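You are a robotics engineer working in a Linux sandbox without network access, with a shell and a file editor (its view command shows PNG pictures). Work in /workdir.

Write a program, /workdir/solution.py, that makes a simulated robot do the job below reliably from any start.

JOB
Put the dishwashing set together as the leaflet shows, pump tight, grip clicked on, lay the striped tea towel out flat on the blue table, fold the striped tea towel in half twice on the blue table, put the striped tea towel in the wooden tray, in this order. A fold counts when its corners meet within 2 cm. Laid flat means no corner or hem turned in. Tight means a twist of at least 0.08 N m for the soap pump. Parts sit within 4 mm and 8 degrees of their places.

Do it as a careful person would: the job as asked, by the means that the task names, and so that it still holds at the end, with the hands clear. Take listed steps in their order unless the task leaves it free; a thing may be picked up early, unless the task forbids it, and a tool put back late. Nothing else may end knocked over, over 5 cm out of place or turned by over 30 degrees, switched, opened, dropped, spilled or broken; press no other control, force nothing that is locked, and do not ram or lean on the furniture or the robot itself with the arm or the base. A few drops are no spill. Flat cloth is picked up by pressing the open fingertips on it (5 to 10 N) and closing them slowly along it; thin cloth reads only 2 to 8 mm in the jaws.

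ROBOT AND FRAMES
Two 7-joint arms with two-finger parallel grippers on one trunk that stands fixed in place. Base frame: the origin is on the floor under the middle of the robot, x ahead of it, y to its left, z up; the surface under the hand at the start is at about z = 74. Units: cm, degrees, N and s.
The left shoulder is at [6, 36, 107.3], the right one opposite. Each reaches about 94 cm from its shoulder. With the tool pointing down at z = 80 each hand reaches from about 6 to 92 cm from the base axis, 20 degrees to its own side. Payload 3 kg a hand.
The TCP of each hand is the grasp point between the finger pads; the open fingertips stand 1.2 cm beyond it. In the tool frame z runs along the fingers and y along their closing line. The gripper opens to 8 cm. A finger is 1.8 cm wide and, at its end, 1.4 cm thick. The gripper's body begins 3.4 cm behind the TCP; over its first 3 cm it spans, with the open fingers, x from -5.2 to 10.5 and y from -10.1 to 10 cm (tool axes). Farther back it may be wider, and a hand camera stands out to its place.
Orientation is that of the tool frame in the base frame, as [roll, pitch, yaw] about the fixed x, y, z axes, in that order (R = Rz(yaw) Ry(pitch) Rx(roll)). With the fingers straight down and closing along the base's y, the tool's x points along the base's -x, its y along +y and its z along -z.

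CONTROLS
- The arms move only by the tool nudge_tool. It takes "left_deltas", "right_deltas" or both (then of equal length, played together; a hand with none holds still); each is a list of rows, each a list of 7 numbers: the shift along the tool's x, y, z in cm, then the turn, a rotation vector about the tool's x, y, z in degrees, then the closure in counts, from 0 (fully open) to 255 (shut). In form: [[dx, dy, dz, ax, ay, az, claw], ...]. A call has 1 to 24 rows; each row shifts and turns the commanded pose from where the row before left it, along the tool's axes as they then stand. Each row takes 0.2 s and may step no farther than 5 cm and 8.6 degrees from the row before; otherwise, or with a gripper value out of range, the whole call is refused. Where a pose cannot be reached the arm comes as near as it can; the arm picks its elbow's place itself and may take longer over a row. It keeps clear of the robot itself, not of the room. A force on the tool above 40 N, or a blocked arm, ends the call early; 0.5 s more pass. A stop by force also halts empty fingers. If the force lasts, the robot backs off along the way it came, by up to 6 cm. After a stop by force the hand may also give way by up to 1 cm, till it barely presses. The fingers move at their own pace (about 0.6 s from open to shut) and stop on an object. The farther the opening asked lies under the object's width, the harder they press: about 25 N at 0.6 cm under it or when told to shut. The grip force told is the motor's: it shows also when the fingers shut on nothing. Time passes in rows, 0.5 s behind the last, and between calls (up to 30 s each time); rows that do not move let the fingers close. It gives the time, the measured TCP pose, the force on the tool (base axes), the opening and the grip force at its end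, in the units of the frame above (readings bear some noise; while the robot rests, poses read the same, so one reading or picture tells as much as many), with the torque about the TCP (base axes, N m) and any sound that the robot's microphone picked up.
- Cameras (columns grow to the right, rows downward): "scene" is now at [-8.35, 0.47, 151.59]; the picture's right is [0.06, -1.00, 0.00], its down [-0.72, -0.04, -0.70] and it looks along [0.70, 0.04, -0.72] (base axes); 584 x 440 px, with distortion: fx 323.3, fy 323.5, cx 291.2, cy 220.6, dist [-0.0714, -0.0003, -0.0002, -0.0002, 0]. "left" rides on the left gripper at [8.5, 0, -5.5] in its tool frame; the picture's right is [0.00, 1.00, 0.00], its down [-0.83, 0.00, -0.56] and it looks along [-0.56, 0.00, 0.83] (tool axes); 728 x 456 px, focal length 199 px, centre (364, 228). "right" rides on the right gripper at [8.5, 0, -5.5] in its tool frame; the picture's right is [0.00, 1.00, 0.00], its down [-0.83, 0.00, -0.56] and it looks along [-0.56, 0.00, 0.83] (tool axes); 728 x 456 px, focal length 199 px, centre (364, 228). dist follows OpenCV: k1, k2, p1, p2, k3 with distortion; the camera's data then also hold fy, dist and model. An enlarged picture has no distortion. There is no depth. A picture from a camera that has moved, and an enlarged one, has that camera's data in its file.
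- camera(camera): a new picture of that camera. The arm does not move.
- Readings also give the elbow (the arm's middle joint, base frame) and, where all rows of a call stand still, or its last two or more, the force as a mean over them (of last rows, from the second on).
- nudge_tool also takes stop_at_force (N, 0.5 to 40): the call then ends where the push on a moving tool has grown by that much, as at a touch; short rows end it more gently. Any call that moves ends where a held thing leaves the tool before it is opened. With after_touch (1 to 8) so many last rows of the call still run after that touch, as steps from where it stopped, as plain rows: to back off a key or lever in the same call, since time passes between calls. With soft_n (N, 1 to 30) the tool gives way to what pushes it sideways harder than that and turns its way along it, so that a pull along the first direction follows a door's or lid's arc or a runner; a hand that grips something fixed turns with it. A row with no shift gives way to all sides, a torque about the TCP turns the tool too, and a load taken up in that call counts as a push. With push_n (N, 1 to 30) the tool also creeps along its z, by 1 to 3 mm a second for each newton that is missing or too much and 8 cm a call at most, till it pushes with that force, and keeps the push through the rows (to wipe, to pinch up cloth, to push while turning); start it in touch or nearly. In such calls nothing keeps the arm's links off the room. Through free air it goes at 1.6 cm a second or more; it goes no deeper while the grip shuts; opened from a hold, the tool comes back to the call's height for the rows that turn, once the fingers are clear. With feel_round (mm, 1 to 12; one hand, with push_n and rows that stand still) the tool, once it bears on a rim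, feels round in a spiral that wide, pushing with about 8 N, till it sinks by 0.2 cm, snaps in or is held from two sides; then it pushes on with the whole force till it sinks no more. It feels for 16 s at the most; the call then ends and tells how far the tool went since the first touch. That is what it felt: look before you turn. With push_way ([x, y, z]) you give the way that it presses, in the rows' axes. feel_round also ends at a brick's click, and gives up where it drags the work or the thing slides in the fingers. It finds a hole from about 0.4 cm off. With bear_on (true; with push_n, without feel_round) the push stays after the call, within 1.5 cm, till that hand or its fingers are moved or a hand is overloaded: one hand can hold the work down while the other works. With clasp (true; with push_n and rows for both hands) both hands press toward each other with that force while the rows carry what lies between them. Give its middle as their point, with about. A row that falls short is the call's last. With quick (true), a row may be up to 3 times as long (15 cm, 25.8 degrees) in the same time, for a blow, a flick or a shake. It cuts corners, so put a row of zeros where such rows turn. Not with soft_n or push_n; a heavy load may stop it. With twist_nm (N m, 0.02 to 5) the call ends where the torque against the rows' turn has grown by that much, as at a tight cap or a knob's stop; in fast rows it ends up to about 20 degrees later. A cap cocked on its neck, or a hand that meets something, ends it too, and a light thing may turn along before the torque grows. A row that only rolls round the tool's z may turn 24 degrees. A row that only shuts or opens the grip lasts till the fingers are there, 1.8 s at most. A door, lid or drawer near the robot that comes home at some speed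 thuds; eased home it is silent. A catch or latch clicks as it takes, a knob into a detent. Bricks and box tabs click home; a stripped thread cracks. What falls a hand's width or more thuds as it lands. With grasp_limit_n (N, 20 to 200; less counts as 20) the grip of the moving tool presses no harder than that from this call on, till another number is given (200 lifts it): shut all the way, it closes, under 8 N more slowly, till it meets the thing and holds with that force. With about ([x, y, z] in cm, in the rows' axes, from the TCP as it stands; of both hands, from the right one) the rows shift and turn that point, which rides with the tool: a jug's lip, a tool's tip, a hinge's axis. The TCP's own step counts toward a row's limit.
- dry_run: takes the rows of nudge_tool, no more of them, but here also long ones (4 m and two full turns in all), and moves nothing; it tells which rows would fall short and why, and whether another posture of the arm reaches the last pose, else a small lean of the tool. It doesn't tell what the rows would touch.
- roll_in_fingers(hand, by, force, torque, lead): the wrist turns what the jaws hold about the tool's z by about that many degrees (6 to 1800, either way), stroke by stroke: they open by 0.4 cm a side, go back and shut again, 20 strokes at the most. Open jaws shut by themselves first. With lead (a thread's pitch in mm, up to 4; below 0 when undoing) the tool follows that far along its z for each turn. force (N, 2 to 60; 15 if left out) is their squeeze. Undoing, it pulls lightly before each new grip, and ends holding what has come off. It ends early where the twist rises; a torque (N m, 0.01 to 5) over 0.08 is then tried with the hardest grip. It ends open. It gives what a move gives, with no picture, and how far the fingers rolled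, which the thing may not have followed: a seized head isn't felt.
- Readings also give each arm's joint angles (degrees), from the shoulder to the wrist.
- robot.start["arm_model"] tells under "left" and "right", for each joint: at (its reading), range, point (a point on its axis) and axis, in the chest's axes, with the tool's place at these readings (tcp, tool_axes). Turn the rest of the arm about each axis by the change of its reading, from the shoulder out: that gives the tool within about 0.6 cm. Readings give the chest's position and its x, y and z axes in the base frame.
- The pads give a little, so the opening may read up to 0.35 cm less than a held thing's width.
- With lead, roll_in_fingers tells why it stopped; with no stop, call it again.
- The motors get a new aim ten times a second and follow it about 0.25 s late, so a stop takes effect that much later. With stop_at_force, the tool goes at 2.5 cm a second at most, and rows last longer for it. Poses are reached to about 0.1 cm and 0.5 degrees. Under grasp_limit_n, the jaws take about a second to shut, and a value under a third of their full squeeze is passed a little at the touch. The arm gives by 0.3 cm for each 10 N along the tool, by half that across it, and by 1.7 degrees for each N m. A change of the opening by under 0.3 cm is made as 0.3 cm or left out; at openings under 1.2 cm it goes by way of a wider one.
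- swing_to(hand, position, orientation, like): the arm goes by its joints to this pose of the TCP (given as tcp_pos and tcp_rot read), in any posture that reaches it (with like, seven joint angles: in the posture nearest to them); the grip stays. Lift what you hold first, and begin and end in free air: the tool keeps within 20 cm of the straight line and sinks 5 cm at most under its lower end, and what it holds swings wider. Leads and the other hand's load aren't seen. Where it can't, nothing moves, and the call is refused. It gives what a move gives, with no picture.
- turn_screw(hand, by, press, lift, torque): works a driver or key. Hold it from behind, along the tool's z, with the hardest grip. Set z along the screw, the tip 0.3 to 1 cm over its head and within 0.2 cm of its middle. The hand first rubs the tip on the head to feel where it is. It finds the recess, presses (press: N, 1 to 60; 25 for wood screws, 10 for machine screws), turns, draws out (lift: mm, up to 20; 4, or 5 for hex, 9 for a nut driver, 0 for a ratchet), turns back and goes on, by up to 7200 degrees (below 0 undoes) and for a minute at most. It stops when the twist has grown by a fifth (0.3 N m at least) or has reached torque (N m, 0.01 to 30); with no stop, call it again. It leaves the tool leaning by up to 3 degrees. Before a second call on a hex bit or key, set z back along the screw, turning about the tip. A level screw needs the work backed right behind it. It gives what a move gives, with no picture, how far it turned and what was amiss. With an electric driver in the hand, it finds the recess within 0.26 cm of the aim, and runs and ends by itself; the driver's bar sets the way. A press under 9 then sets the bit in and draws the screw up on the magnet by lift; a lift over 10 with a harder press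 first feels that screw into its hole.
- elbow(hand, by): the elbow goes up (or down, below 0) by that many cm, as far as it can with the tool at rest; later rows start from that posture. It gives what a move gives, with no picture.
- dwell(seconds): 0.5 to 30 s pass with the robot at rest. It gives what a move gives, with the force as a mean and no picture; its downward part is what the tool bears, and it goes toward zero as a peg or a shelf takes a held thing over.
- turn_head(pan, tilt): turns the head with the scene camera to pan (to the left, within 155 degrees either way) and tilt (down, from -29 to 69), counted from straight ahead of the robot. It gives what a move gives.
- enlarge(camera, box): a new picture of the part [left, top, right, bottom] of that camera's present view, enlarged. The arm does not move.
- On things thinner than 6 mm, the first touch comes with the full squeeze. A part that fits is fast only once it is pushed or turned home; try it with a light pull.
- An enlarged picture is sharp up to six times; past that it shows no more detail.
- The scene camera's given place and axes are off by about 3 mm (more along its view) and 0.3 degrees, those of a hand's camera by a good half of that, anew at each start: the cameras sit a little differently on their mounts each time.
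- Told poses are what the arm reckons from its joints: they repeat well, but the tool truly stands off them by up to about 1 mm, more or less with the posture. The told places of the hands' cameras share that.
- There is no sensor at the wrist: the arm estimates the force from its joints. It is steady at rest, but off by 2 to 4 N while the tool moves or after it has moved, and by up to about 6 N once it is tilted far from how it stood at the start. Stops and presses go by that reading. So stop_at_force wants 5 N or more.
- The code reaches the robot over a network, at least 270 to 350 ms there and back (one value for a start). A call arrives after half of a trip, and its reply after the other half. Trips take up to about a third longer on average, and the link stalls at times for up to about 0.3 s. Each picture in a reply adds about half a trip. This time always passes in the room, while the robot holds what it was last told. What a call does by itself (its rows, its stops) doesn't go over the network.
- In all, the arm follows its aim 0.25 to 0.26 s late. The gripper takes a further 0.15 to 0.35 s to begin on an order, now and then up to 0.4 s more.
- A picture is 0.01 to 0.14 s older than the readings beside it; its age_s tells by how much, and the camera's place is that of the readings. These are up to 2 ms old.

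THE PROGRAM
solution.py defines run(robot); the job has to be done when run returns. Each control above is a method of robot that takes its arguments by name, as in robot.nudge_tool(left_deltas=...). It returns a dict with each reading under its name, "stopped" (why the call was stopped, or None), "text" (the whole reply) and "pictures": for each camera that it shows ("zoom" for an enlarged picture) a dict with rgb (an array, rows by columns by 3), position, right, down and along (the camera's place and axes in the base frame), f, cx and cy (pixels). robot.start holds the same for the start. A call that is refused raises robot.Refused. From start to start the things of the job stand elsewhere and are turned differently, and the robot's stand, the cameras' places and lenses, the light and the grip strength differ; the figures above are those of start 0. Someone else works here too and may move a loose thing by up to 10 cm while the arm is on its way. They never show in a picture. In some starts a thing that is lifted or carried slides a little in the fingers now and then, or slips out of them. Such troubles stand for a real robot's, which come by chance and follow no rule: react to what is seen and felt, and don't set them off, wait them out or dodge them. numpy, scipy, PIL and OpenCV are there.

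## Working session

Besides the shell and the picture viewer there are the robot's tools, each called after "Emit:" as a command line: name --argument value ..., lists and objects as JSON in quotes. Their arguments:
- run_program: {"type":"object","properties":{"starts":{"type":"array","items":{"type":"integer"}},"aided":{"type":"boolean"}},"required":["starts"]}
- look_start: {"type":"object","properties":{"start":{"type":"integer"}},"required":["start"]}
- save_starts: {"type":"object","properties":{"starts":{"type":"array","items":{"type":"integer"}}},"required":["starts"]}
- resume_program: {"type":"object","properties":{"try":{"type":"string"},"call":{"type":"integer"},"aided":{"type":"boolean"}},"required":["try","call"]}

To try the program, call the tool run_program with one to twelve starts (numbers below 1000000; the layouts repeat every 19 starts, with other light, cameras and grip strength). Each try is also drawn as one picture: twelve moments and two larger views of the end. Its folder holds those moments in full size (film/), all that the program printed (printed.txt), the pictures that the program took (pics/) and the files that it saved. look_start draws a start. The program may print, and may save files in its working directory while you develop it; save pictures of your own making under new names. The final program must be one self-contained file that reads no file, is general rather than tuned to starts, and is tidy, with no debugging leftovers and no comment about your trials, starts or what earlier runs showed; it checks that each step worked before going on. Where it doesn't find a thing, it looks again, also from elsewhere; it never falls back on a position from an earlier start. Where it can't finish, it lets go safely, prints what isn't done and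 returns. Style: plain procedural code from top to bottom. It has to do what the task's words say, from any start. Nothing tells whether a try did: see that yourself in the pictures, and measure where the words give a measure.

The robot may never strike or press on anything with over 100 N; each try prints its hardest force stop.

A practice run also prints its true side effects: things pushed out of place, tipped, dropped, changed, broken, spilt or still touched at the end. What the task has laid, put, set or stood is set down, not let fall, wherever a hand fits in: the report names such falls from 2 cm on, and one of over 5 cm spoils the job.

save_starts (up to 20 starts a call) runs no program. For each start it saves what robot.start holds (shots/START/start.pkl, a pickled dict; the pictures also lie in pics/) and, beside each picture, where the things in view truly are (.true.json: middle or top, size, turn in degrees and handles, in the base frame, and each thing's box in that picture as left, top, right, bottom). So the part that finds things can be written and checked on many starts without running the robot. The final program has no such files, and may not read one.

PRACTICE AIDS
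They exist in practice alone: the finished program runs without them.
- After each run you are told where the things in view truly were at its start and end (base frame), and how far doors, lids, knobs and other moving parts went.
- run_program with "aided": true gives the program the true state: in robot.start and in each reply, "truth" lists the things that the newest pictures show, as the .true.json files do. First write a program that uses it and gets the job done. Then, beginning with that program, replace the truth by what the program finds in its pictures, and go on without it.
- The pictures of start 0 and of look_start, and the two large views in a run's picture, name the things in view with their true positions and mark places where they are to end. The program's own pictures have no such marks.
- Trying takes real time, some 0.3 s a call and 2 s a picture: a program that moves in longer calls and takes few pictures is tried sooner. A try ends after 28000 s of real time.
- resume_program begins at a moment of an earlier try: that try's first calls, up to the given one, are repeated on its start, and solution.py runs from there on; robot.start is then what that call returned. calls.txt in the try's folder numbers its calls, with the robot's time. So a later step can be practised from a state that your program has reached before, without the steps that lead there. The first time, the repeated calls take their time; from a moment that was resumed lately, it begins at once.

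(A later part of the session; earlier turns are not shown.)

```bash
cd /workdir; cat src/j_spread.py src/f_atowel.py; cat src/d_motion.py
```

```text
# ---------------------------------------------------------------- handling cloth

INSET = 1.2
HALF_FINGER = 0.7
CORNER_PINCH = 5.0
TOUCHING = TABLE + 1.3
OTHER = {"left": "right", "right": "left"}
INWARD = {"left": -90.0, "right": 90.0}

# A pinch: the tool's pose and the opening as the fingertips touch, and how far the hand slides along its y while
# they close. At an edge it slides so that the inner finger stands still and the outer one draws the hem in.
Pinch = namedtuple("Pinch", "pose width slide camera_out")
holding = {}


def spot(depth, width, height=0.0):
    """The place so far behind the table's front edge, to the left of the tray's rim, and over the fingertips' touch."""
    return np.array([world["table"][0][0] + depth, world["tray rim"] + width, TOUCHING + height])


def in_range(hand, pose):
    return 23 < arm_stretch(hand, pose) < 68


def leaning(hand, pose):
    """The pose, leaning from or to the shoulder as little as the arm needs to get there."""
    axis = np.cross([*unit(pose[:2, 3] - SHOULDERS[hand]), 0], [0, 0, 1])
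    poses = [shift(*pose[:3, 3]) @ turn(*lean * axis) @ shift(*-pose[:3, 3]) @ pose for lean in sorted(range(-30, 72, 2), key=abs)]
    return next((pose for pose in poses if in_range(hand, pose)), poses[-1])


def reaching(hand, position, yaw):
    """The pose with the fingers down and that yaw, as nearly as the arm can."""
    twist = wrist_turn(hand, pointing_down(position, yaw))
    return leaning(hand, pointing_down(position, yaw + np.clip(twist, -135, 135) - twist))


def hand_points(pose):
    shares = np.indices((5, 9, 4)).reshape(3, -1).T / [4, 8, 3]
    return apply(pose, np.concatenate([low + shares * np.subtract(high, low) for low, high in HAND_BOXES]))


def plan_pinch(hand, centre, closing, camera_side, width, slide=0.0, other=None, best_tilt=0.0):
    """A pinch about the centre with the fingers closing, and the hand sliding, that way; or None.

    The camera goes to its side if the wrist allows. The hand tilts as far as it has to for reach and for room.
    """
    points = obstacles() if other is None else np.r_[obstacles(), hand_points(other)]
    points = points[points[:, 2] > TABLE + 0.8]
    sides = sorted((1, -1), key=lambda side: side * (closing[1] * camera_side[0] - closing[0] * camera_side[1]))
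    for side in sides:
        for tilt in sorted(range(-18, 40, 3), key=lambda tilt: abs(tilt - best_tilt)):
            pose = pointing_down([*centre, TOUCHING], heading(side * closing) - 90, tilt)
            pose[:2, 3] -= 1.2 * pose[:2, 2]
            stops = pose, raised(pose, 5), pose @ shift(y=side * slide)
            if (abs(wrist_turn(hand, pose)) < 142 and all(in_range(hand, stop) for stop in stops)
                    and min(clearance(stop, HAND_BOXES, points) for stop in stops) > 1
                    and clearance(pose, finger_boxes(0, width), points) > 0.2):
                return Pinch(pose, width, side * slide, side == sides[0])
    return None


def pinch_at_edge(hand, outer, inward, camera_side, width, other=None):
    """The pinch in which the outer fingertip starts at that place and draws the cloth inward; or None."""
    return plan_pinch(hand, outer + (width / 2 + HALF_FINGER) * inward, inward, camera_side, width, width / 2, other)


def pinch_at_tip(hand, chart, tip, other=None):
    """The pinch that takes the towel by this tip, with both fingertips on cloth; or None."""
    if tip.score > CORNER_LIKE:
        outer, inward, away = tip.place + INSET * (tip.long + tip.short), tip.short, -tip.long
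    else:
        deep = chart.origin + CELL * np.argwhere(ndimage.binary_erosion(chart.cloth, iterations=int(1.8 / CELL)))
        distances = np.linalg.norm(deep - tip.place, axis=1)
        outer = deep[distances.argmin()]
        inward, away = unit(deep[distances < distances.min() + 7].mean(0) - outer), SHOULDERS[hand] - outer
    return pinch_at_edge(hand, outer, inward, away, CORNER_PINCH, other)


def move_both(goals, step=4.0, **options):
    """Moves the hands together, each to its goal. Gives why they stopped early, or None."""
    count = max(len(between(hand, tool(hand), goal, step)) for hand, goal in goals.items())
    return play({hand: between(hand, tool(hand), goal, count=count) for hand, goal in goals.items()}, **options)


def press_along(shifts, widths, force):
    """Presses on the cloth while each hand moves by its shift, in the tool's axes, and the fingers go through the widths.

    Gives why that stopped early, or None.
    """
    rows = {hand + "_deltas": [[*map(float, np.divide(offset, len(widths))), 0, 0, 0, claw_for(width)] for width in widths]
            for hand, offset in shifts.items()}
    state["claw"].update(dict.fromkeys(shifts, claw_for(widths[-1])))
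    return command("nudge_tool", **rows, push_n=force, grasp_limit_n=200)["stopped"]


def press_on(poses, width, force):
    """Brings the fingertips, that far apart, down on the cloth till they press with the force."""
    for hand, pose in poses.items():
        state["claw"][hand] = claw_for(width)
        travel(hand, raised(pose, 7))
    move_both({hand: raised(pose, 2) for hand, pose in poses.items()}, step=2.0)
    move_both({hand: raised(pose, 0.2) for hand, pose in poses.items()}, step=0.6, stop_at_force=6)
    for _ in range(3):
        press_along(dict.fromkeys(poses, (0, 0, 0)), [width] * 4, force)
        if min(state["reading"][hand + "_contact_force"][2] for hand in poses) > force - 2.5:
            break
    note("pressed", *poses)


def take_hold(pinches):
    """Presses the open fingertips on the cloth, closes them along it and lifts it a little.

    A pinch that has caught too little is smoothed out and made anew.
    """
    if not all(pinches.values()):
        raise Setback("the hands cannot get at the towel")
    holding.update(pinches)
    hands, width = list(pinches), max(pinch.width for pinch in pinches.values())
    for force in (8, 10, 10):
        for hand, pinch in pinches.items():
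            note("take", hand, fmt(pose_numbers(hand, pinch.pose), 1), pinch.slide, width)
        press_on({hand: pinch.pose for hand, pinch in pinches.items()}, width, force)
        if press_along({hand: (0, pinch.slide, 0) for hand, pinch in pinches.items()}, np.linspace(width, 0, 9)[1:], force):
            press_along(dict.fromkeys(pinches, (0, 0, 0)), [0] * 3, force)
        note("pinch", *pinches)
        pinches = {hand: pinch for hand, pinch in pinches.items() if opening(hand) < 0.15}
        if not pinches:
            return carry_cloth({hand: raised(tool(hand), 3) for hand in hands}, step=1.5)
        press_along({hand: (0, -0.8 * pinch.slide, 0) for hand, pinch in pinches.items()}, np.linspace(0, 0.8 * width, 6)[1:], 5)
        move_both({hand: raised(tool(hand), 4) for hand in pinches})
    raise Setback("the fingers got no good hold of the towel")


def carry_cloth(goals, step=4.0, **options):
    stopped = move_both(goals, step, **options)
    if any(opening(hand) < 0.1 for hand in goals) or (stopped and not options):
        raise Setback(f"the towel slipped or was held fast: {stopped}")


def yaw_of(hand):
    return pose_numbers(hand, tool(hand))[3]


def lifted(hand, height):
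    return reaching(hand, tool(hand)[:3, 3] + [0, 0, height], yaw_of(hand))


def release(*hands, wipe=(0, 0)):
    """Opens the fingers, moves them on by the wipe so that what they held falls that way, and lifts the hands."""
    for hand in hands:
        del holding[hand]
        state["claw"][hand] = claw_for(max(opening(hand), 3.5))
    play({hand: [tool(hand)] * 3 for hand in hands})
    if np.any(wipe):
        move_both({hand: shift(*wipe) @ tool(hand) for hand in hands}, step=1.0)
    move_both({hand: raised(tool(hand), 4) for hand in hands}, step=2.0)
    move_both({hand: lifted(hand, 8) for hand in hands})


def stand_back(hand):
    """Parks the hand, and untwists its arm."""
    pose = PARKED[hand]
    if np.linalg.norm(tool(hand)[:3, 3] - pose[:3, 3]) > 2:
        move(hand, lifted(hand, max(100 - tool(hand)[2, 3], 0)), pose)
    if abs(state["reading"][hand + "_joint angles"][2]) > 15:
        command("swing_to", hand=hand, position=pose[:3, 3].tolist(), like=UNTWISTED,
                orientation=Rotation.from_matrix(pose[:3, :3]).as_euler("xyz", degrees=True).tolist())


def see_towel(hand="left", height=0.2):
    """Looks down on the towel with that hand: the left over the towel's place, the right over the tray; then elsewhere."""
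    places = [("left", spot(17, 24)), ("right", spot(20, -11)), ("left", spot(17, 55)), ("right", spot(38, 10))]
    for hand, (x, y, _) in sorted(places, key=lambda place: place is not places[hand == "right"]):
        if hand in holding:
            continue
        if OTHER[hand] not in holding:
            stand_back(OTHER[hand])
        travel(hand, overhead(hand, x, y, 34))
        view = look(hand, [x, y, TABLE], 25)
        view["blockers"] += [(dict(solids=[box(*zip(*corners)) for corners in HAND_BOXES + finger_boxes(0, 1)]), tool(OTHER[hand]))]
        chart = chart_of(view, height)
        if chart.cloth.sum() * CELL ** 2 > 80:
            tips = tips_of(chart)
            note("chart", view, chart, tips)
            return chart, tips
    raise Setback("the towel was not seen")


# ---------------------------------------------------------------- laying the towel out

LEFT = LENGTH + 2.5
HANGING = WIDTH - INSET - HALF_FINGER - CORNER_PINCH


def string_out():
    """Lets the towel hang from the right hand, then draws it along the table, so that its lowest corner trails."""
    carry_cloth({"right": lifted("right", 28)})
    for width, height in ((38, 54), (38, 50), (16, 30), (-12, 8)):
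        carry_cloth({"right": reaching("right", spot(16, width, height), 60)}, step=3.0)


def side_by_side(depth, height, span):
    """The poses in which the hands hold the towel up along the table, the left one over its left edge."""
    poses = {}
    for hand, width in (("left", LEFT - INSET), ("right", LEFT - INSET - span)):
        yaw = INWARD[hand] if holding[hand].camera_out else -INWARD[hand]
        poses[hand] = reaching(hand, spot(depth, width, height), yaw)
    return poses


def stretch():
    """Lifts the towel by both pinches and draws it taut. Gives the span between the hands."""
    span = max(np.linalg.norm(tool("left")[:2, 3] - tool("right")[:2, 3]) - 4, 24)
    carry_cloth({hand: lifted(hand, 8) for hand in holding})
    carry_cloth(side_by_side(16, 38, span))
    carry_cloth(side_by_side(16, 38, np.hypot(LENGTH, WIDTH)), stop_at_force=6)
    span = np.linalg.norm(tool("left")[:3, 3] - tool("right")[:3, 3]) - 0.7
    note("span", span)
    carry_cloth(side_by_side(16, 38, span))
    return span


def lay_down(span, end):
    """Lays the hanging towel down by drawing it across the table, till the hands are at that depth."""
    way = np.sign(end - 16)
    carry_cloth(side_by_side(16 - 14 * way, HANGING + 2, span))
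    carry_cloth(side_by_side(16 + 11 * way, 4.5, span), step=2.5)
    carry_cloth(side_by_side(end, 4 + 0.7 * way, span), step=1.5)


def spread(span):
    """Lays the towel, held by a long edge, out flat.

    The held hem would end up tucked under. So it is let go past the table's front edge, where it falls open,
    and the towel is then drawn back under the fingertips.
    """
    lay_down(span, -0.5)
    release("left", "right")
    ends = {hand: plan_pinch(hand, spot(30, LEFT - width)[:2], np.array([0, 1]), np.array([-1, 0]), 6)
            for hand, width in (("left", 7), ("right", LENGTH - 7))}
    if not all(ends.values()):
        raise Setback("the hands have no room to draw the towel back")
    press_on({hand: shift(x=-12) @ end.pose for hand, end in ends.items()}, 6, 6)
    press_along({hand: 12 * end.pose[0, :3] for hand, end in ends.items()}, [6] * 15, 6)
    move_both({hand: raised(tool(hand), 8) for hand in ends}, step=2.0)


def take_first(hand, chart, tips):
    """Pinches the first of the tips that the hand can get at. Gives that tip."""
    other = tool(OTHER[hand]) if OTHER[hand] in holding else None
    for tip in tips:
        pinch = pinch_at_tip(hand, chart, tip, other)
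        if pinch:
            note("tip", fmt(tip.place, 1), "%.2f" % tip.score)
            if other is None:
                stand_back(OTHER[hand])
            take_hold({hand: pinch})
            return tip
    raise Setback(f"the {hand} hand cannot get at the towel")


def lay_by_edge(chart, tips):
    """If a long edge lies open from corner to corner, lays the towel anew by it. Gives whether one did."""
    edges = [(left, right) for left in tips for right in tips if left.place[1] > right.place[1] + 20 and left.yellow == right.yellow
             and leads_to(chart, left, right.place) and leads_to(chart, right, left.place)]
    for left, right in sorted(edges, key=lambda edge: -edge[0].score - edge[1].score):
        pinches = {"left": pinch_at_tip("left", chart, left), "right": pinch_at_tip("right", chart, right)}
        if all(pinches.values()):
            take_hold(pinches)
            spread(stretch())
            return True
    return False


def open_out(chart, tips):
    """Takes a corner, finds the other end of its long edge, and lays the towel out by both."""
    first = take_first("right", chart, sorted(tips, key=lambda tip: -tip.score - 0.004 * tip.place[1]))
    single = first.score > 0.7 and opening("right") < 0.36
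    string_out()
    way = -np.sign(np.linalg.det([first.long, first.short]))
    for attempt in range(3 if single else 0):
        chart, tips = see_towel()
        held = tool("right")[:2, 3]
        ends = sorted((tip for tip in tips if np.linalg.norm(tip.place - held) > 24),
                      key=lambda tip: -np.linalg.norm(tip.place - held) - 8 * tip.score - 50 * leads_to(chart, tip, held))
        take_first("left", chart, ends)
        span = stretch()
        if LENGTH - 6 < span < LENGTH - 0.5:
            return spread(span)
        lay_down(span, 16 + 12 * way * (-1) ** attempt)
        release("left")
    release("right")
def towel_heap(view):
    """Points over the crumpled towel, for the hands to keep clear of."""
    grid = floor_grid(*world["table"], 1.0)
    yellow = sample(likeness(view, "yellow"), project(view, grid + [0, 0, 2]), cv2.BORDER_CONSTANT) > 0.5
    labels, count = ndimage.label(ndimage.binary_dilation(yellow, iterations=2))
    heap = labels == 1 + np.bincount(labels[yellow], minlength=count + 2)[1:].argmax()
    depth = ndimage.distance_transform_edt(heap)[heap]
    return np.concatenate([grid[heap] + np.outer(share * np.minimum(depth * 1.5, 7), [0, 0, 1]) for share in (0.5, 1)])


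# ---------------------------------------------------------------- moving the arms

SHOULDERS = {"left": np.array([6.0, 36.0]), "right": np.array([6.0, -36.0])}
SHOULDER_HEIGHT = 107.3
EASY_YAW = {"left": -45.0, "right": 45.0}
state = {"robot": None, "reading": None, "claw": {"left": 0, "right": 0}, "heard": "", "hold": None}


class Setback(Exception):
    """A step did not work as it should."""


def command(name, **arguments):
    try:
        reply = getattr(state["robot"], name)(**arguments)
    except state["robot"].Refused as refusal:
        raise Setback(f"a move was refused: {refusal}") from None
    if "left_tcp_pos" in reply:
        state["reading"] = reply
        state["heard"] += "".join(line for line in reply["text"].splitlines() if line.startswith("heard"))
    return reply


def tool(hand):
    frame = shift(*state["reading"][hand + "_tcp_pos"])
    frame[:3, :3] = Rotation.from_euler("xyz", state["reading"][hand + "_tcp_rot"], degrees=True).as_matrix()
    return frame


def opening(hand):
    return state["reading"][hand + "_grip_width"]


def raised(frame, height):
    return shift(z=height) @ frame


def wrist_turn(hand, frame):
    """How far the pose's yaw lies from the middle of the wrist's range."""
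    return wrap(heading(frame[:3, 1]) - 90 - heading(frame[:2, 3] - SHOULDERS[hand]) - EASY_YAW[hand])


def arm_stretch(hand, frame):
    """How far the wrist is from the shoulder at this pose. The arm manages about 21 to 71 cm."""
    x, y, z = apply(inverse(frame), [*SHOULDERS[hand], SHOULDER_HEIGHT])
    return np.hypot(np.hypot(x, y) - 8.8, z + 20.7)


def pose_numbers(hand, frame):
    """The position, yaw, tilt and side tilt of a pose, with the yaw counted within the wrist's range."""
    yaw, tilt, side = Rotation.from_matrix((frame @ turn(y=180))[:3, :3]).as_euler("ZYX", degrees=True)
    middle = heading(frame[:2, 3] - SHOULDERS[hand]) + EASY_YAW[hand]
    return np.r_[frame[:3, 3], middle + wrap(yaw - middle), tilt, -side]


def between(hand, start, goal, step=4.5, count=None):
    """Evenly spaced poses after start, up to goal."""
    first, last = pose_numbers(hand, start), pose_numbers(hand, goal)
    change = last - first
    count = count or int(max(np.linalg.norm(change[:3]) / step, np.abs(change[3:]).sum() / 8)) + 1
    return [pointing_down(numbers[:3], *numbers[3:]) for numbers in np.linspace(first, last, count + 1)[1:]]


def through(hand, goals, step=4.5):
    """Poses from the present one through all the goals."""
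    stops = [tool(hand), *goals]
    return [pose for start, goal in zip(stops, stops[1:]) for pose in between(hand, start, goal, step)]


def rows_for(hand, poses):
    steps = [inverse(start) @ goal for start, goal in zip([tool(hand), *poses], poses)]
    return [[*map(float, step[:3, 3]), *map(float, rotation_vector(step)), state["claw"][hand]] for step in steps]


def play(paths, **options):
    """Sends each hand along its poses. Gives why it stopped early, or None."""
    for first in range(0, len(next(iter(paths.values()))), 24):
        rows = {hand + "_deltas": rows_for(hand, poses[first:first + 24]) for hand, poses in paths.items()}
        for row, *_ in rows.values():
            row[:6] = (row[:6] / np.max([1, np.linalg.norm(row[:3]) / 4.9, np.linalg.norm(row[3:6]) / 8.5])).tolist()
        stopped = command("nudge_tool", **rows, **options)["stopped"]
        if stopped:
            return stopped
    return None


def move(hand, *goals, step=4.5, **options):
    return play({hand: through(hand, goals, step)}, **options)


def claw_for(width):
    return int(round(np.clip(255 * (1 - width / 8), 0, 255)))


def set_fingers(hand, width, **options):
    state["claw"][hand] = claw_for(width)
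    command("nudge_tool", **{hand + "_deltas": [[0, 0, 0, 0, 0, 0, state["claw"][hand]]]}, **options)
    return opening(hand)


def trial_shortfall(stops):
    """By how much the hands would miss their way if they went through the stops together."""
    paths = {hand: [tool(hand)] for hand in stops[0]}
    for goals in stops:
        for hand, goal in goals.items():
            paths[hand] += between(hand, paths[hand][-1], goal, count=24 // len(stops))
    reply = state["robot"].dry_run(**{hand + "_deltas": rows_for(hand, poses[1:]) for hand, poses in paths.items()})["text"]
    note("trial", reply.replace("\n", " | ")[:300])
    return sum(map(float, re.findall(r"short by ([\d.]+) cm", reply)))
```

```bash
cd /workdir; cat dev/aid.py dev/towel.py dev/x.py dev/e19.py dev/e12.py; cat var.sh sn.sh mk.sh
```

```text
NAMES={'stoneware organizer':'organizer','drain insert':'insert','amber soap bottle':'bottle','brush cup':'cup','dish soap cake':'cake','pot brush head':'brush head','pot brush grip':'brush grip','pump stand':'stand'}
def tr(name): return [t for t in state['reading']['truth'] if t['name']==name]
def brief(t): return (t['centre'],t['yaw'],t['tilt'])
def show(tag,h='left'):
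    r=state['reading']; n=pose_numbers(h,tool(h))
    print(tag,'t',r['t'],np.round(n,2).tolist(),'F',r[h+'_contact_force'],'T',r[h+'_ft_torque'],'w',r[h+'_grip_width'],r[h+'_gripper_force'],r['stopped'] or '',[l for l in r['text'].split('\n') if 'sound' in l or 'heard' in l or 'felt' in l] or '')
def joints(h='left'): return state['reading'][h+'_joint angles']
def zoom_box(c,P,rad,W,H):
    u,v=project(c,P); z=(np.array(P)-c['position'])@c['along']
    hh=min(max(c['f']*rad/z,H/12),H/2); hw=hh*W/H
    u=np.clip(u,hw,W-hw); v=np.clip(v,hh,H-hh)
    return [int(b) for b in (u-hw,v-hh,u+hw,v+hh)]
def zoom_hand(h,P,rad):
    T=tool(h); R=T[:3,:3]
    c=dict(position=apply(T,[8.5,0,-5.5]),right=R@[0,1,0],down=R@[-.827,0,-.562],along=R@[-.562,0,.827],f=198.9,cx=364,cy=228)
    return state['robot'].enlarge(camera=h,box=zoom_box(c,P,rad,728,456))['pictures']['zoom']
def zoom_scene(P,rad):
    c={k:np.array(v) for k,v in state['scene'].items() if k in('position','right','down','along','f','cx','cy')}
    return state['robot'].enlarge(camera='scene',box=zoom_box(c,P,rad,584,440))['pictures']['zoom']
def aided_world():
    W=world['things']; W.clear(); pads=[]
    for t in state['reading']['truth']:
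        if t['name'] in NAMES: W[NAMES[t['name']]]=shift(*t['centre'][:2],t['foot_top_z'][0])@turn(z=t['yaw'])
        if t['name']=='scouring pad': pads.append(shift(*t['centre'][:2],t['foot_top_z'][0])@turn(z=t['yaw']))
        if t['name']=='leaflet':
            F=shift(*t['centre'][:2],74)@turn(z=t['yaw'])
            world['fixed']=apply(F,[[a,-9.65+s*.4,s] for a in np.arange(-21,21.1,1.) for s in np.arange(0,26.6,1.)])
        if t['name']=='striped tea towel':
            c=np.array(t['corners'])[:,:2]; m=c.mean(0)
            world['towel']=np.array([[*(m+(a+(b-a)*s-m)*k),74+h] for a,b in zip(c,np.roll(c,1,0)) for s in np.linspace(0,1,12) for k,h in ((1,1),(1,3),(.7,5),(.3,7))])
    if len(pads)==2: W['pink pad'],W['blue pad']=pads
    for t in tr('soap pump'): state['pump']=t
def begin(robot):
    state['robot']=robot; state['reading']=robot.start
    if 'scene' in robot.start.get('pictures',{}): state['scene']=robot.start['pictures']['scene']
    for h in ('left','right'):
        state['claw'][h]=claw_for(opening(h)) if robot.start[h+'_gripper_force']<5 else 255
TRUE={v:k for k,v in NAMES.items()}; TRUE.update({'pink pad':'scouring pad','blue pad':'scouring pad','pump':'soap pump','tray':'wooden tray'})
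VERB={'find':0,'recheck':0,'plan':0,'grip':0,'above':0}
def truth_of(name,frame):
    c=middle_of(name,frame); T=[t for t in state['reading'].get('truth',[]) if t['name']==TRUE.get(name) and 'centre' in t]
    return (min(T,key=lambda t:np.linalg.norm(c-t['centre'])),c) if T else (None,c)
def err(name,frame):
    if frame is None: return 'none'
    t,c=truth_of(name,frame)
    if t is None: return '@'+fmt(c)
    e=c-t['centre']; s='e'+fmt(e@tool('left')[:3,:3])
    if name in('organizer','insert','pink pad','blue pad'): s+=' y%.1f'%wrap(heading(frame[:,0])-t['yaw'],360 if name=='organizer' else 180)
    if t['tilt']>1 : s+=' tilt%d/%d'%(t['tilt'],np.degrees(np.arccos(np.clip(frame[2,2],-1,1))))
    return s
def fmt(a,n=2): return '['+' '.join('%.*f'%(n,x) for x in np.ravel(a))+']'
LOG=open('log.txt','w')
def say(*a):
    LOG.write('%6.1f '%state['reading']['t']+' '.join(str(x) for x in a)+'\n'); LOG.flush()
def sounds():
    r=state['reading']; return {k:v for k,v in r.items() if 'sound' in k or 'heard' in k or 'felt' in k or 'feel' in k} or ''
def note(kind,*a):
    r=state['reading']
    if kind in('find','recheck','target'): say(kind,a[0],'%.2f'%a[1],err(a[0],a[2]))
    elif kind=='calibrate': say(kind,fmt(a[0][2:]),fmt(a[1],3))
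    elif kind=='plan': say(kind,a[0],'%.2f'%a[1],*[fmt(pose_numbers('left',p),0) for p in a[2:]])
    elif kind=='verify': say(kind,a[0],'%.2f'%a[1],err(a[0],a[2]),'off',fmt(a[3]),'lean %.2f %.0f'%a[4:])
    elif kind=='grip': say(kind,a[0],opening('left'),r['left_gripper_force'],'q',fmt(joints(),0))
    elif kind=='held':
        name,kept,score,d=a; H=tool('left'); say(kind,name,'w',opening('left'),'kin',err(name,H@state['held']),'%.2f %.2f slide %.2f'%(kept,score,d))
    elif kind in('above','lowered','seated','feel'):
        t,_=truth_of(a[0],world['things'][a[0]] if kind=='seated' else tool('left')@state['held']); o=tr('stoneware organizer'); rel=''
        if t and o: rel=fmt(apply(inverse(shift(*o[0]['centre'][:2],74)@turn(z=o[0]['yaw'])),t['centre']))+' yaw %d tilt %d'%(t['yaw']-o[0]['yaw'],t['tilt'])
        say(kind,a[0],*['%.2f'%x for x in a[1:]],rel,'F',r['left_contact_force'],(r['stopped'] or '')[:50])
    else: say(kind,*a)
_command=command
def command(name,**k):
    r=_command(name,**k)
    extra=[l for l in r.get('text','').split('\n') if any(w in l for w in('sound','heard','click','thud','crack','left the','short'))]
    if extra or (r.get('stopped') and 'stop_at_force' not in k): say('   !',name,(r.get('stopped') or '')[:130],[e[:150] for e in extra if not e.startswith('stopped')])
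    return r
import time
def tow():
    t=tr('striped tea towel')
    return (' '.join(fmt(c,1) for c in t[0]['own_corners'])+' open %s top %s'%(t[0]['lies_open'],t[0]['top_z'])) if t else ''
NCH=[0]
def drawchart(view,ch,tips,half=(22,34),s=8):
    P=cloth_points(ch); c=(P.min(0)+P.max(0))/2
    G=floor_grid((c[0]-half[0],c[0]+half[0]),(c[1]-half[1],c[1]+half[1]),1/s)[::-1,::-1][:2*half[0]*s,:2*half[1]*s]+[0,0,.2]
    im=sample(view['rgb'][:,:,::-1].copy(),project(view,G),cv2.BORDER_CONSTANT)
    px=lambda p:(int((c[1]-p[1]+half[1])*s),int((c[0]-p[0]+half[0])*s))
    for p in rim_points(ch)[::2]: cv2.circle(im,px(p),0,(255,0,0),-1)
    for t in tips:
        if t.score<.25: cv2.circle(im,px(t.place),3,(120,0,120),-1); continue
        col=(0,0,255) if t.score>CORNER_LIKE else (120,0,120)
        cv2.line(im,px(t.place),px(t.place+4*t.long),col,2); cv2.line(im,px(t.place),px(t.place+2*t.short),col,1)
        cv2.putText(im,'%d%s'%(100*t.score,'WY'[t.yellow]),px(t.place),0,.55,(0,0,0),2,cv2.LINE_AA)
    for t in tr('striped tea towel'):
        for k,q in enumerate(t['own_corners']): cv2.putText(im,str(k),(px(q)[0]-5,px(q)[1]+5),0,.55,(0,255,0),2)
    cv2.putText(im,'#%d t%d'%(NCH[0],state['reading']['t']),(3,16),0,.55,(255,255,255),1)
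    cv2.imwrite('chart%02d.jpg'%NCH[0],im); NCH[0]+=1
_note=note
def note(kind,*a):
    if kind=='chart':
        say('chart #%d'%NCH[0],'area %.2f'%(a[1].cloth.sum()*CELL**2/LENGTH/WIDTH),tow()); drawchart(*a[:3])
    elif kind=='pressed': say(kind,*['%s z%.2f F%.1f'%(h[0],tool(h)[2,3],state['reading'][h+'_contact_force'][2]) for h in a])
    elif kind=='pinch': say(kind,*[opening(h) for h in a],tow())
    elif kind=='span': say(kind,'%.1f'%a[0],state['reading']['left_contact_force'],state['reading']['right_contact_force'],tow())
    else: _note(kind,*a)
def true_world(T):
    t=[t.get('centre') or t['top'] for t in T if t['name'] in('tray','wooden tray')][0]; W=world['things']; W.clear()
    world['table']=(t[0]-20.1,t[0]+39.9),(t[1]-23,t[1]+97); W['tray']=shift(t[0],t[1],74); world['tray rim']=t[1]+11
    for t in T:
        if t['name']=='leaflet': W['leaflet']=shift(*t['centre'][:2],74)@turn(z=t['yaw']+90)@shift(x=-9.65)
        if t['name']=='pump stand': W['stand']=shift(*t['centre'][:2],74)@turn(z=t['yaw'])
def fresh_lenses():
    P={c:state['robot'].camera(camera=c) for c in('scene','left','right')}
    state['reading']=dict(state['reading'],pictures={c:P[c]['pictures'][c] for c in P}); learn_lenses()
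    return [t for c in P for t in P[c]['truth']]
def clear_table():
    """dev only: throws the parts off to the left"""
    play({hand: between(hand, tool(hand), PARKED[hand], count=24) for hand in PARKED})
    T=state['robot'].camera(camera='scene')['truth']; true_world(T); ty=world['things']['tray'][1,3]; f=world['table'][0][0]
    L=[t for t in T if t['name'] in TRUE.values() and t['name'] not in('wooden tray','pump stand') and (t['centre'][1]-ty<68 or 'organ' in t['name'])]
    for t in sorted(L,key=lambda t:-t['centre'][2]):
        c=np.array(t['centre']); yaw=t['yaw']; z=max(2*c[2]-74-1.8,75.5)
        if 'organ' in t['name']: c[:2]+=2.1*turn(z=yaw)[:2,0]; yaw+=90; z=76.6
        if 'pad' in t['name']: z=78
        if 'pump' in t['name']: z=76
        yaw=wrap(yaw+45,180)-45
        state['claw']['left']=claw_for(4 if 'organ' in t['name'] else 7.5)
        move('left',reaching('left',np.r_[c[:2],96],yaw),reaching('left',np.r_[c[:2],z],yaw)); set_fingers('left',0)
        move('left',reaching('left',np.r_[c[:2],96],yaw),reaching('left',np.array([max(f-8,22),ty+112,96]),-20)); set_fingers('left',8)
def clear_parts():
    """dev only: throws the loose parts off to the left and pretends they are seated"""
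    ty=world['things']['tray'][1,3]; f=world['table'][0][0]
    park('left'); T=state['robot'].camera(camera='scene')['truth']
    for n in SEATS:
        t=truth_of(n,world['things'][n])[0] if 0 else None
    L=[t for t in T if t['name'] in TRUE.values() and t['name'] not in('wooden tray','pump stand','stoneware organizer') and t['centre'][1]-ty<70]
    for t in sorted(L,key=lambda t:-t['centre'][2]):
        c=np.array(t['centre']); yaw=t['yaw']; z=max(2*c[2]-74-1.8,75.5)
        if 'pad' in t['name']: z=78
        if 'pump' in t['name']: z=76
        yaw=wrap(yaw+45,180)-45
        state['claw']['left']=claw_for(7.5)
        try:
            move('left',reaching('left',np.r_[c[:2],96],yaw),reaching('left',np.r_[c[:2],z],yaw)); set_fingers('left',0)
            move('left',reaching('left',np.r_[c[:2],96],yaw),reaching('left',np.array([max(f-8,22),ty+112,96]),-20)); set_fingers('left',8)
        except Setback as e: say('clear',e)
    for n in SEATS: world['things'][n]=seat_of(n)
NS=[0]
def snap(tag=''):
    c=np.mean([tool(h)[:3,3] for h in holding],axis=0) if holding else spot(17,22)
    c[2]=74+(c[2]-74)*.45
    v=look('scene',c,26 if len(holding)!=1 else 22); im=cv2.resize(v['rgb'][:,:,::-1],(400,300),interpolation=cv2.INTER_AREA)
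    cv2.putText(im,'s%d t%d %s'%(NS[0],state['reading']['t'],tag),(3,16),0,.55,(0,0,255),2); cv2.imwrite('snap%03d.jpg'%NS[0],im); NS[0]+=1
_carry=carry_cloth
import sys
def carry_cloth(goals,step=4.0,**o):
    if state['reading']['t']>LIMIT[0]: raise TimeoutError
    _carry(goals,step,**o); who=sys._getframe(1).f_code.co_name
    miss=[np.linalg.norm(tool(h)[:3,3]-g[:3,3]) for h,g in goals.items()]
    if max(miss)>1 and not o: say('  miss',who,fmt(miss,1))
    if who in SNAP and step<=2.0 or (who=="lay_down" and "lay_down" in SNAP and step==2.5): snap(who); say("  at",*[fmt(tool(h)[:3,3],1) for h in goals],tow(),'q',*[fmt(joints(h)[:3],0) for h in goals])
_release=release
def release(*h,**k):
    _release(*h,**k); say('released',h,k,tow())
LIMIT=[1e9]
SNAP=['drape','lay_down']
_see=see_towel
def see_towel(*a,**k):
    if state['reading']['t']>LIMIT[0]: raise TimeoutError
    return _see(*a,**k)
import traceback
def setup(robot,error):
    begin(robot); true_world(fresh_lenses()); lenses['left']['error']=np.array(error)
    say('table',world['table'],'leaflet',fmt(world['things']['leaflet'][:2,3],1) if 'leaflet' in world['things'] else None,tow())
def own(): return np.array(tr('striped tea towel')[0]['own_corners'])[:,:2]
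def st(tag,*hands):
    r=state['reading']; say(tag,*['%s z%.2f F%s w%.2f'%(h[0],tool(h)[2,3],fmt(r[h+'_contact_force'],1),opening(h)) for h in hands],tow())
def shot(tag='',c=None,r=30):
    if c is None: c=np.r_[own().mean(0),75]
    v=look('scene',c,r); im=cv2.resize(v['rgb'][:,:,::-1],(400,300),interpolation=cv2.INTER_AREA)
    cv2.putText(im,'s%d t%d %s'%(NS[0],state['reading']['t'],tag),(3,16),0,.55,(0,0,255),2); cv2.imwrite('snap%03d.jpg'%NS[0],im); NS[0]+=1
def touch(poses,width,force,n=6):
    for h,p in poses.items(): state['claw'][h]=claw_for(width)
    for h,p in poses.items():
        if np.linalg.norm(tool(h)[:3,3]-raised(p,6)[:3,3])>1: travel(h,raised(p,6))
    move_both({h:raised(p,0.8) for h,p in poses.items()},step=1.5)
    command('nudge_tool',**{h+'_deltas':[[0,0,0,0,0,0,state['claw'][h]]]*n for h in poses},push_n=force); st('pressed',*poses)
def drag(points,way,force=5,width=6):
    poses={h:plan_pinch(h,np.array(p,float),np.array([0,1.]),np.array([-1.,0])).pose for h,p in points.items()}
    touch(poses,width,force); n=int(np.linalg.norm(way)/0.8)+1
    command('nudge_tool',**{h+'_deltas':[[*map(float,poses[h][:3,:3].T@np.r_[way,0]/n),0,0,0,state['claw'][h]]]*n for h in poses},push_n=force); st('dragged',*poses)
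    move_both({h:raised(tool(h),6) for h in poses},step=2); st('up',*poses)
def shut(slides,width,force,n):
    command('nudge_tool',**{h+'_deltas':[[0,float(s/n),0,0,0,0,claw_for(w)] for w in np.linspace(width,0,n+1)[1:]] for h,s in slides.items()},push_n=force,grasp_limit_n=200)
    for h in slides: state['claw'][h]=255
    st('shut',*slides)
def go(goals,step=2.5):
    s=move_both(goals,step); st('go'+(' STOP '+s[:40] if s else ''),*goals)
def wipe_off(hands,way,width=4,length=6):
    for h in hands: state['claw'][h]=claw_for(width)
    go({h:shift(*(np.array(way)*length),0)@tool(h) for h in hands},1.0)
    go({h:raised(tool(h),8) for h in hands})
def step(f,*a):
    try: f(*a)
    except Exception: say('ERR',traceback.format_exc()[-700:])
def fold1(width=8):
    c=own(); right=c[c[:,1]<c[:,1].mean()].mean(0); left=c[c[:,1]>c[:,1].mean()].mean(0); e=unit(left-right); n=np.array([e[1],-e[0]])
    P={'left':plan_pinch('left',left-1.5*e,n,e).pose,'right':plan_pinch('right',right+1.5*e,n,-e).pose}
    touch(P,width,7); shut({h:0 for h in P},width,7,10); shot('shut')
    mid=(left+right)/2; end=np.array([world['table'][0][0]+22,mid[1]])
    at=lambda back,h:{k:shift(*(end-back*n-mid),h)@p for k,p in P.items()}
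    go({h:raised(p,16) for h,p in P.items()}); shot('up')
    go(at(19,15)); go(at(4,2.5),2); shot('low'); go(at(0,1.0),1.5)
    wipe_off(P,n); shot('fold1'); see_towel(); say(tr('striped tea towel'))
def fold2(width=8):
    c=np.array(tr('striped tea towel')[0]['corners'])[:,:2]; mid=c.mean(0); o=own()
    e=unit(o[o[:,1]>mid[1]].mean(0)-o[o[:,1]<mid[1]].mean(0)); mid+=e*((o.mean(0)-mid)@e)
    stand_back('left'); p=plan_pinch('right',mid,e,np.array([-1.,0])).pose
    touch({'right':p},width,7); shut({'right':0},width,7,10); shot('shut',r=20)
    go({'right':raised(p,12)}); shot('half',np.r_[mid,82],20)
    go({'right':raised(p,24)}); shot('up',np.r_[mid,86],18)
    at=lambda back,h:{'right':shift(*(-e*(12-back)),h)@p}
    go(at(27,22)); go(at(4,2.5),2); shot('low',np.r_[mid,76],18); go(at(0,1.3),1.5)
    wipe_off(['right'],-e); shot('fold2',np.r_[mid,75],18); see_towel(); say(tr('striped tea towel'))
def pic(n,h='left'):
    v=look(h); cv2.imwrite('snap9%02d.jpg'%n,cv2.resize(v['rgb'][:,:,::-1],(480,300),interpolation=cv2.INTER_AREA))
def side_shot(n,c,r=9):
    v=look('scene',np.array(c),r); cv2.imwrite('snap9%02d.jpg'%n,cv2.resize(v['rgb'][:,:,::-1],(480,362),interpolation=cv2.INTER_AREA))
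def lengths(hands):
    c=np.array(tr('striped tea towel')[0]['own_corners']); tip=apply(tool('left'),[0,0,1.2])
    return 'drop '+fmt(tip[2]-c[:,2],1)+' dx '+fmt(c[:,0]-tip[0],1)+' dy '+fmt(c[:,1]-tip[1],1)
def closing(hands,stages,force,wig,c1):
    for widths in stages:
        t=state['reading']['t']
        rows={h+'_deltas':[[wig*(-1)**k,0,0,0,0,0,claw_for(x)] for k,x in enumerate(widths)] for h in hands}
        state['claw'].update(dict.fromkeys(hands,claw_for(widths[-1])))
        command('nudge_tool',**rows,push_n=force,grasp_limit_n=200); d=own()-c1; r=state['reading']
        say('  close dt %.1f'%(r['t']-t),*['%s w%.2f z%.2f F%s'%(h[0],opening(h),tool(h)[2,3],fmt(r[h+'_contact_force'],1)) for h in hands],'inner %.1f %.1f outer %.1f %.1f'%(d[0,0],-d[1,0],d[3,0],-d[2,0]),'dy',fmt(d[:,1],1))
def spread_of():
    c=np.array(tr('striped tea towel')[0]['own_corners']); return 'MAXD %.2f'%max(np.linalg.norm(a-b) for a in c for b in c)
def foldJ(w=6,force=6,over=0.9,inset=0.8,lead=0.0):
    chart,tips=see_towel(); o=oblong(chart); l,r=short_ends(o); c=own(); say('oblong',fmt(o,2),'B hem',fmt((c[0]+c[1])/2),'T hem',fmt((c[2]+c[3])/2),'ends',fmt(l),fmt(r))
    v=look('left',np.r_[l,74],17); cv2.imwrite('hem.png',v['rgb'][:,:,::-1])
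    for h in OTHER: stand_back(h)
    l=(c[0]+c[1])/2-[lead,0]; r=r-[lead,0]; line=unit(r-l); across=np.array([-line[1],line[0]])
    P={'left':plan_pinch('left',l+(over-0.9)*line,across,-line,w),'right':plan_pinch('right',r-inset*line,across,line,w)}
    holding.update(P); press_on({h:p.pose for h,p in P.items()},w,force); c1=own(); pic(0)
    closing(P,[list(np.linspace(w,0,11)[1:])+[0,0]],force,0.05,c1); pic(1)
    slack={'left':shift(y=-0.3),'right':shift()}
    move_both({h:slack[h]@raised(P[h].pose,17) for h in P},step=2); say('  HANG',lengths(P),opening('left'),opening('right')); pic(2); side_shot(3,[*(l+r)/2,84],14)
    mid=np.mean([p.pose[0,3] for p in P.values()]); f=world['table'][0][0]
    for x,h in ((f-3.5,17),(f-3.5,9),(f+8,3),(f+21,2.5),(f+24.2,1)):
        carry_cloth({k:slack[k]@shift(x-mid,0,h)@p.pose for k,p in P.items()},step=2.0); say('  at',x,h,tow())
    release(*P,wipe=np.array([w/2+1.5,0])); say(spread_of()); see_towel()
def run(robot):
    global UNDER_HALF_LEAD
    setup(robot,[0.06,-0.03,-0.42]); world['things']['leaflet']=shift(80,23,74); SNAP.clear()
    VARIANT()
def from_flat(lead):
    global UNDER_HALF_LEAD
    UNDER_HALF_LEAD=lead; world['towel']=np.zeros((0,3)); chart,tips=see_towel(); fold_across(flat_corners(chart,tips))
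def squeeze_pinch(hand,tip,d,a=2.5,w=8,tilt=0):
    p=plan_pinch(hand,tip+a*d,np.array([-d[1],d[0]]),-d,w,best_tilt=tilt); say(hand,fmt(pose_numbers(hand,p.pose),1),p.camera_out)
    return p._replace(pose=raised(p.pose,-0.1))
def cq(a=2.4,w=8,tilt=-15,force=5):
    c=own(); f=world['table'][0][0]
    tips={'left':np.array([min(c[0,0],c[3,0]),max(c[0,1],c[3,1])]),'right':np.array([41.0,-24.3])}
    chart,_=see_towel(); o=oblong(chart); say(fmt(o,1)); tips['right']=min(o,key=lambda p:p[0]+p[1])+[0.3,0.3]
    for h in OTHER: stand_back(h)
    # use the far corners: the near ones are at the table's edge
    tips={'left':np.array([max(c[1,0],c[2,0]),max(c[1,1],c[2,1])]),'right':max(o,key=lambda p:p[0]-p[1])+[-0.4,0.3]}
    D={'left':unit(np.array([-1.,-1])),'right':unit(np.array([-1.,1]))}
    P={h:squeeze_pinch(h,tips[h],D[h],a,w,tilt) for h in tips}
    holding.update(P); press_on({h:p.pose for h,p in P.items()},w,force); c1=own(); pic(0); pic(1,'right')
    closing(P,[np.linspace(w,4,5)[1:]],force,0.02,c1); pic(2)
    closing(P,[list(np.linspace(4,0,5)[1:])+[0,0]],force,0.02,c1); pic(3); pic(4,'right')
    move_both({h:shift(-3,0,10)@P[h].pose for h in P},step=2); say(' up',opening('left'),opening('right'),tow(),fmt(tool('left')[:3,3],1)); pic(5); side_shot(6,[65,-12,78],20)
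    move_both({h:P[h].pose for h in P},step=2); say(' down',tow())
    release(*P); see_towel()
def carry(P,dx,h,tag='',dy=None,step=2.5):
    carry_cloth({k:shift(dx if np.isscalar(dx) else dx[k],dy[k] if dy else 0,h)@p for k,p in P.items()},step=step); say('  at',tag,h,fmt(tool('left')[:3,3],1),tow())
def glide(moves,widths,force=None,**o):
    n=len(widths); state['claw'].update(dict.fromkeys(moves,claw_for(widths[-1])))
    rows={h+'_deltas':[[*map(float,tool(h)[:3,:3].T@np.array(m)/n),0,0,0,claw_for(x)] for x in widths] for h,m in moves.items()}
    return command('nudge_tool',**rows,**({'push_n':force} if force else {}),grasp_limit_n=200)['stopped']
def ufold(a=2.3,w=7.5,force=5,slide=2.0):
    c=own(); f=world['table'][0][0]
    tips={'left':np.array([min(c[0,0],c[3,0]),max(c[0,1],c[3,1])]),'right':np.array([41.3,-24.1])}
    D={'left':unit(np.array([1.,-1])),'right':unit(np.array([1.,1]))}; IN={'left':-1,'right':1}
    P={h:squeeze_pinch(h,tips[h],D[h],a,w,-12) for h in tips}
    holding.update(P); press_on({h:p.pose for h,p in P.items()},w,force); pic(0); pic(1,'right'); t=state['reading']['t']
    s=glide({h:(0,IN[h]*slide,0) for h in P},np.linspace(w,0,11)[1:],force); say('shut',s,state['reading']['t']-t,opening('left'),opening('right'),state['reading']['left_contact_force'],tow())
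    if s: glide({h:(0,0,0) for h in P},[0,0],force)
    pic(2); Q={h:shift(0,IN[h]*slide,0)@p.pose for h,p in P.items()}; d0=Q['left'][0,3]-f
    carry(Q,0,10); carry(Q,-3.5-d0,31); side_shot(3,[f-3,-12,90],20); carry(Q,-3.5-d0,23); carry(Q,10-d0,15); carry(Q,27-d0,10); side_shot(4,[f+15,-12,78],20)
    carry(Q,19-d0,10); carry(Q,11-d0,8); pic(5); pic(6,'right'); side_shot(7,[f+10,-12,76],18)
    for h in P: cv2.imwrite('lower_%s.png'%h,look(h)['rgb'][:,:,::-1])
    c=own(); low=np.array([min(c[1,0],c[2,0]),max(c[1,1],c[2,1])]); d=low-tips['left']; say('offset',fmt(d))
    carry(Q,d[0],3,dy={h:d[1] for h in P},step=1.5); carry(Q,d[0],0.8,dy={h:d[1] for h in P},step=1.5); pic(8)
    glide({h:(0,-IN[h]*slide,0) for h in P},np.linspace(0,8,9)[1:]); say('open',tow()); pic(9)
    holding.clear(); move_both({h:raised(tool(h),10) for h in P},step=2); say(spread_of(),tow()); see_towel()
def run(robot):
    begin(robot)
    try:
        survey(); persist(shift_organizer,PARTITION)
    except Setback as e: say('GAVE UP',e)
    say('organizer',err('organizer',world['things']['organizer']),fmt(world['things']['organizer'][:2,3]-spot(0,-11)[:2],1))
    clear_parts(); say('cleared'); t0=state['reading']['t']; LIMIT[0]=t0+650
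    try:
        try: corners=lay_flat()
        except Setback as e:
            say('NOT FLAT',e); corners=oblong(see_towel()[0])
        say('FLAT',tr('striped tea towel'))
        corners=fold_twice(corners); say('FOLDED',tr('striped tea towel'))
        put_in_tray(corners); say('IN TRAY',tr('striped tea towel'))
    except (Setback,TimeoutError) as e:
        say('GAVE UP',repr(e))
        if holding: release(*holding)
    park('left','right')
#!/bin/bash
# var.sh EXPERIMENT 'python statement'
cd /workdir; printf 'def VARIANT():\n    %s\n' "$2" > dev/_v.py; ./mk.sh a-k dev/aid.py dev/towel.py dev/x.py dev/$1.py dev/_v.py
#!/bin/bash
# sn.sh RUN [cols scale]: log + sheet of snaps and charts
cd /workdir; d=$(ls -d runs/$1_start* | head -1); cut -c1-250 $d/log.txt; rm -f v.png
python -c "
from tools import *
import glob
sheet(sorted(glob.glob('$d/snap*.jpg'))+sorted(glob.glob('$d/chart*.jpg')),'v.png',${2:-3},${3:-1.0})"
#!/bin/bash
# usage: ./mk.sh abcde [extra files]
cd /workdir; p=$1; shift
cat $(ls src/[$p]_*.py) "$@" > solution.py && python -m py_compile solution.py && wc -l solution.py
```

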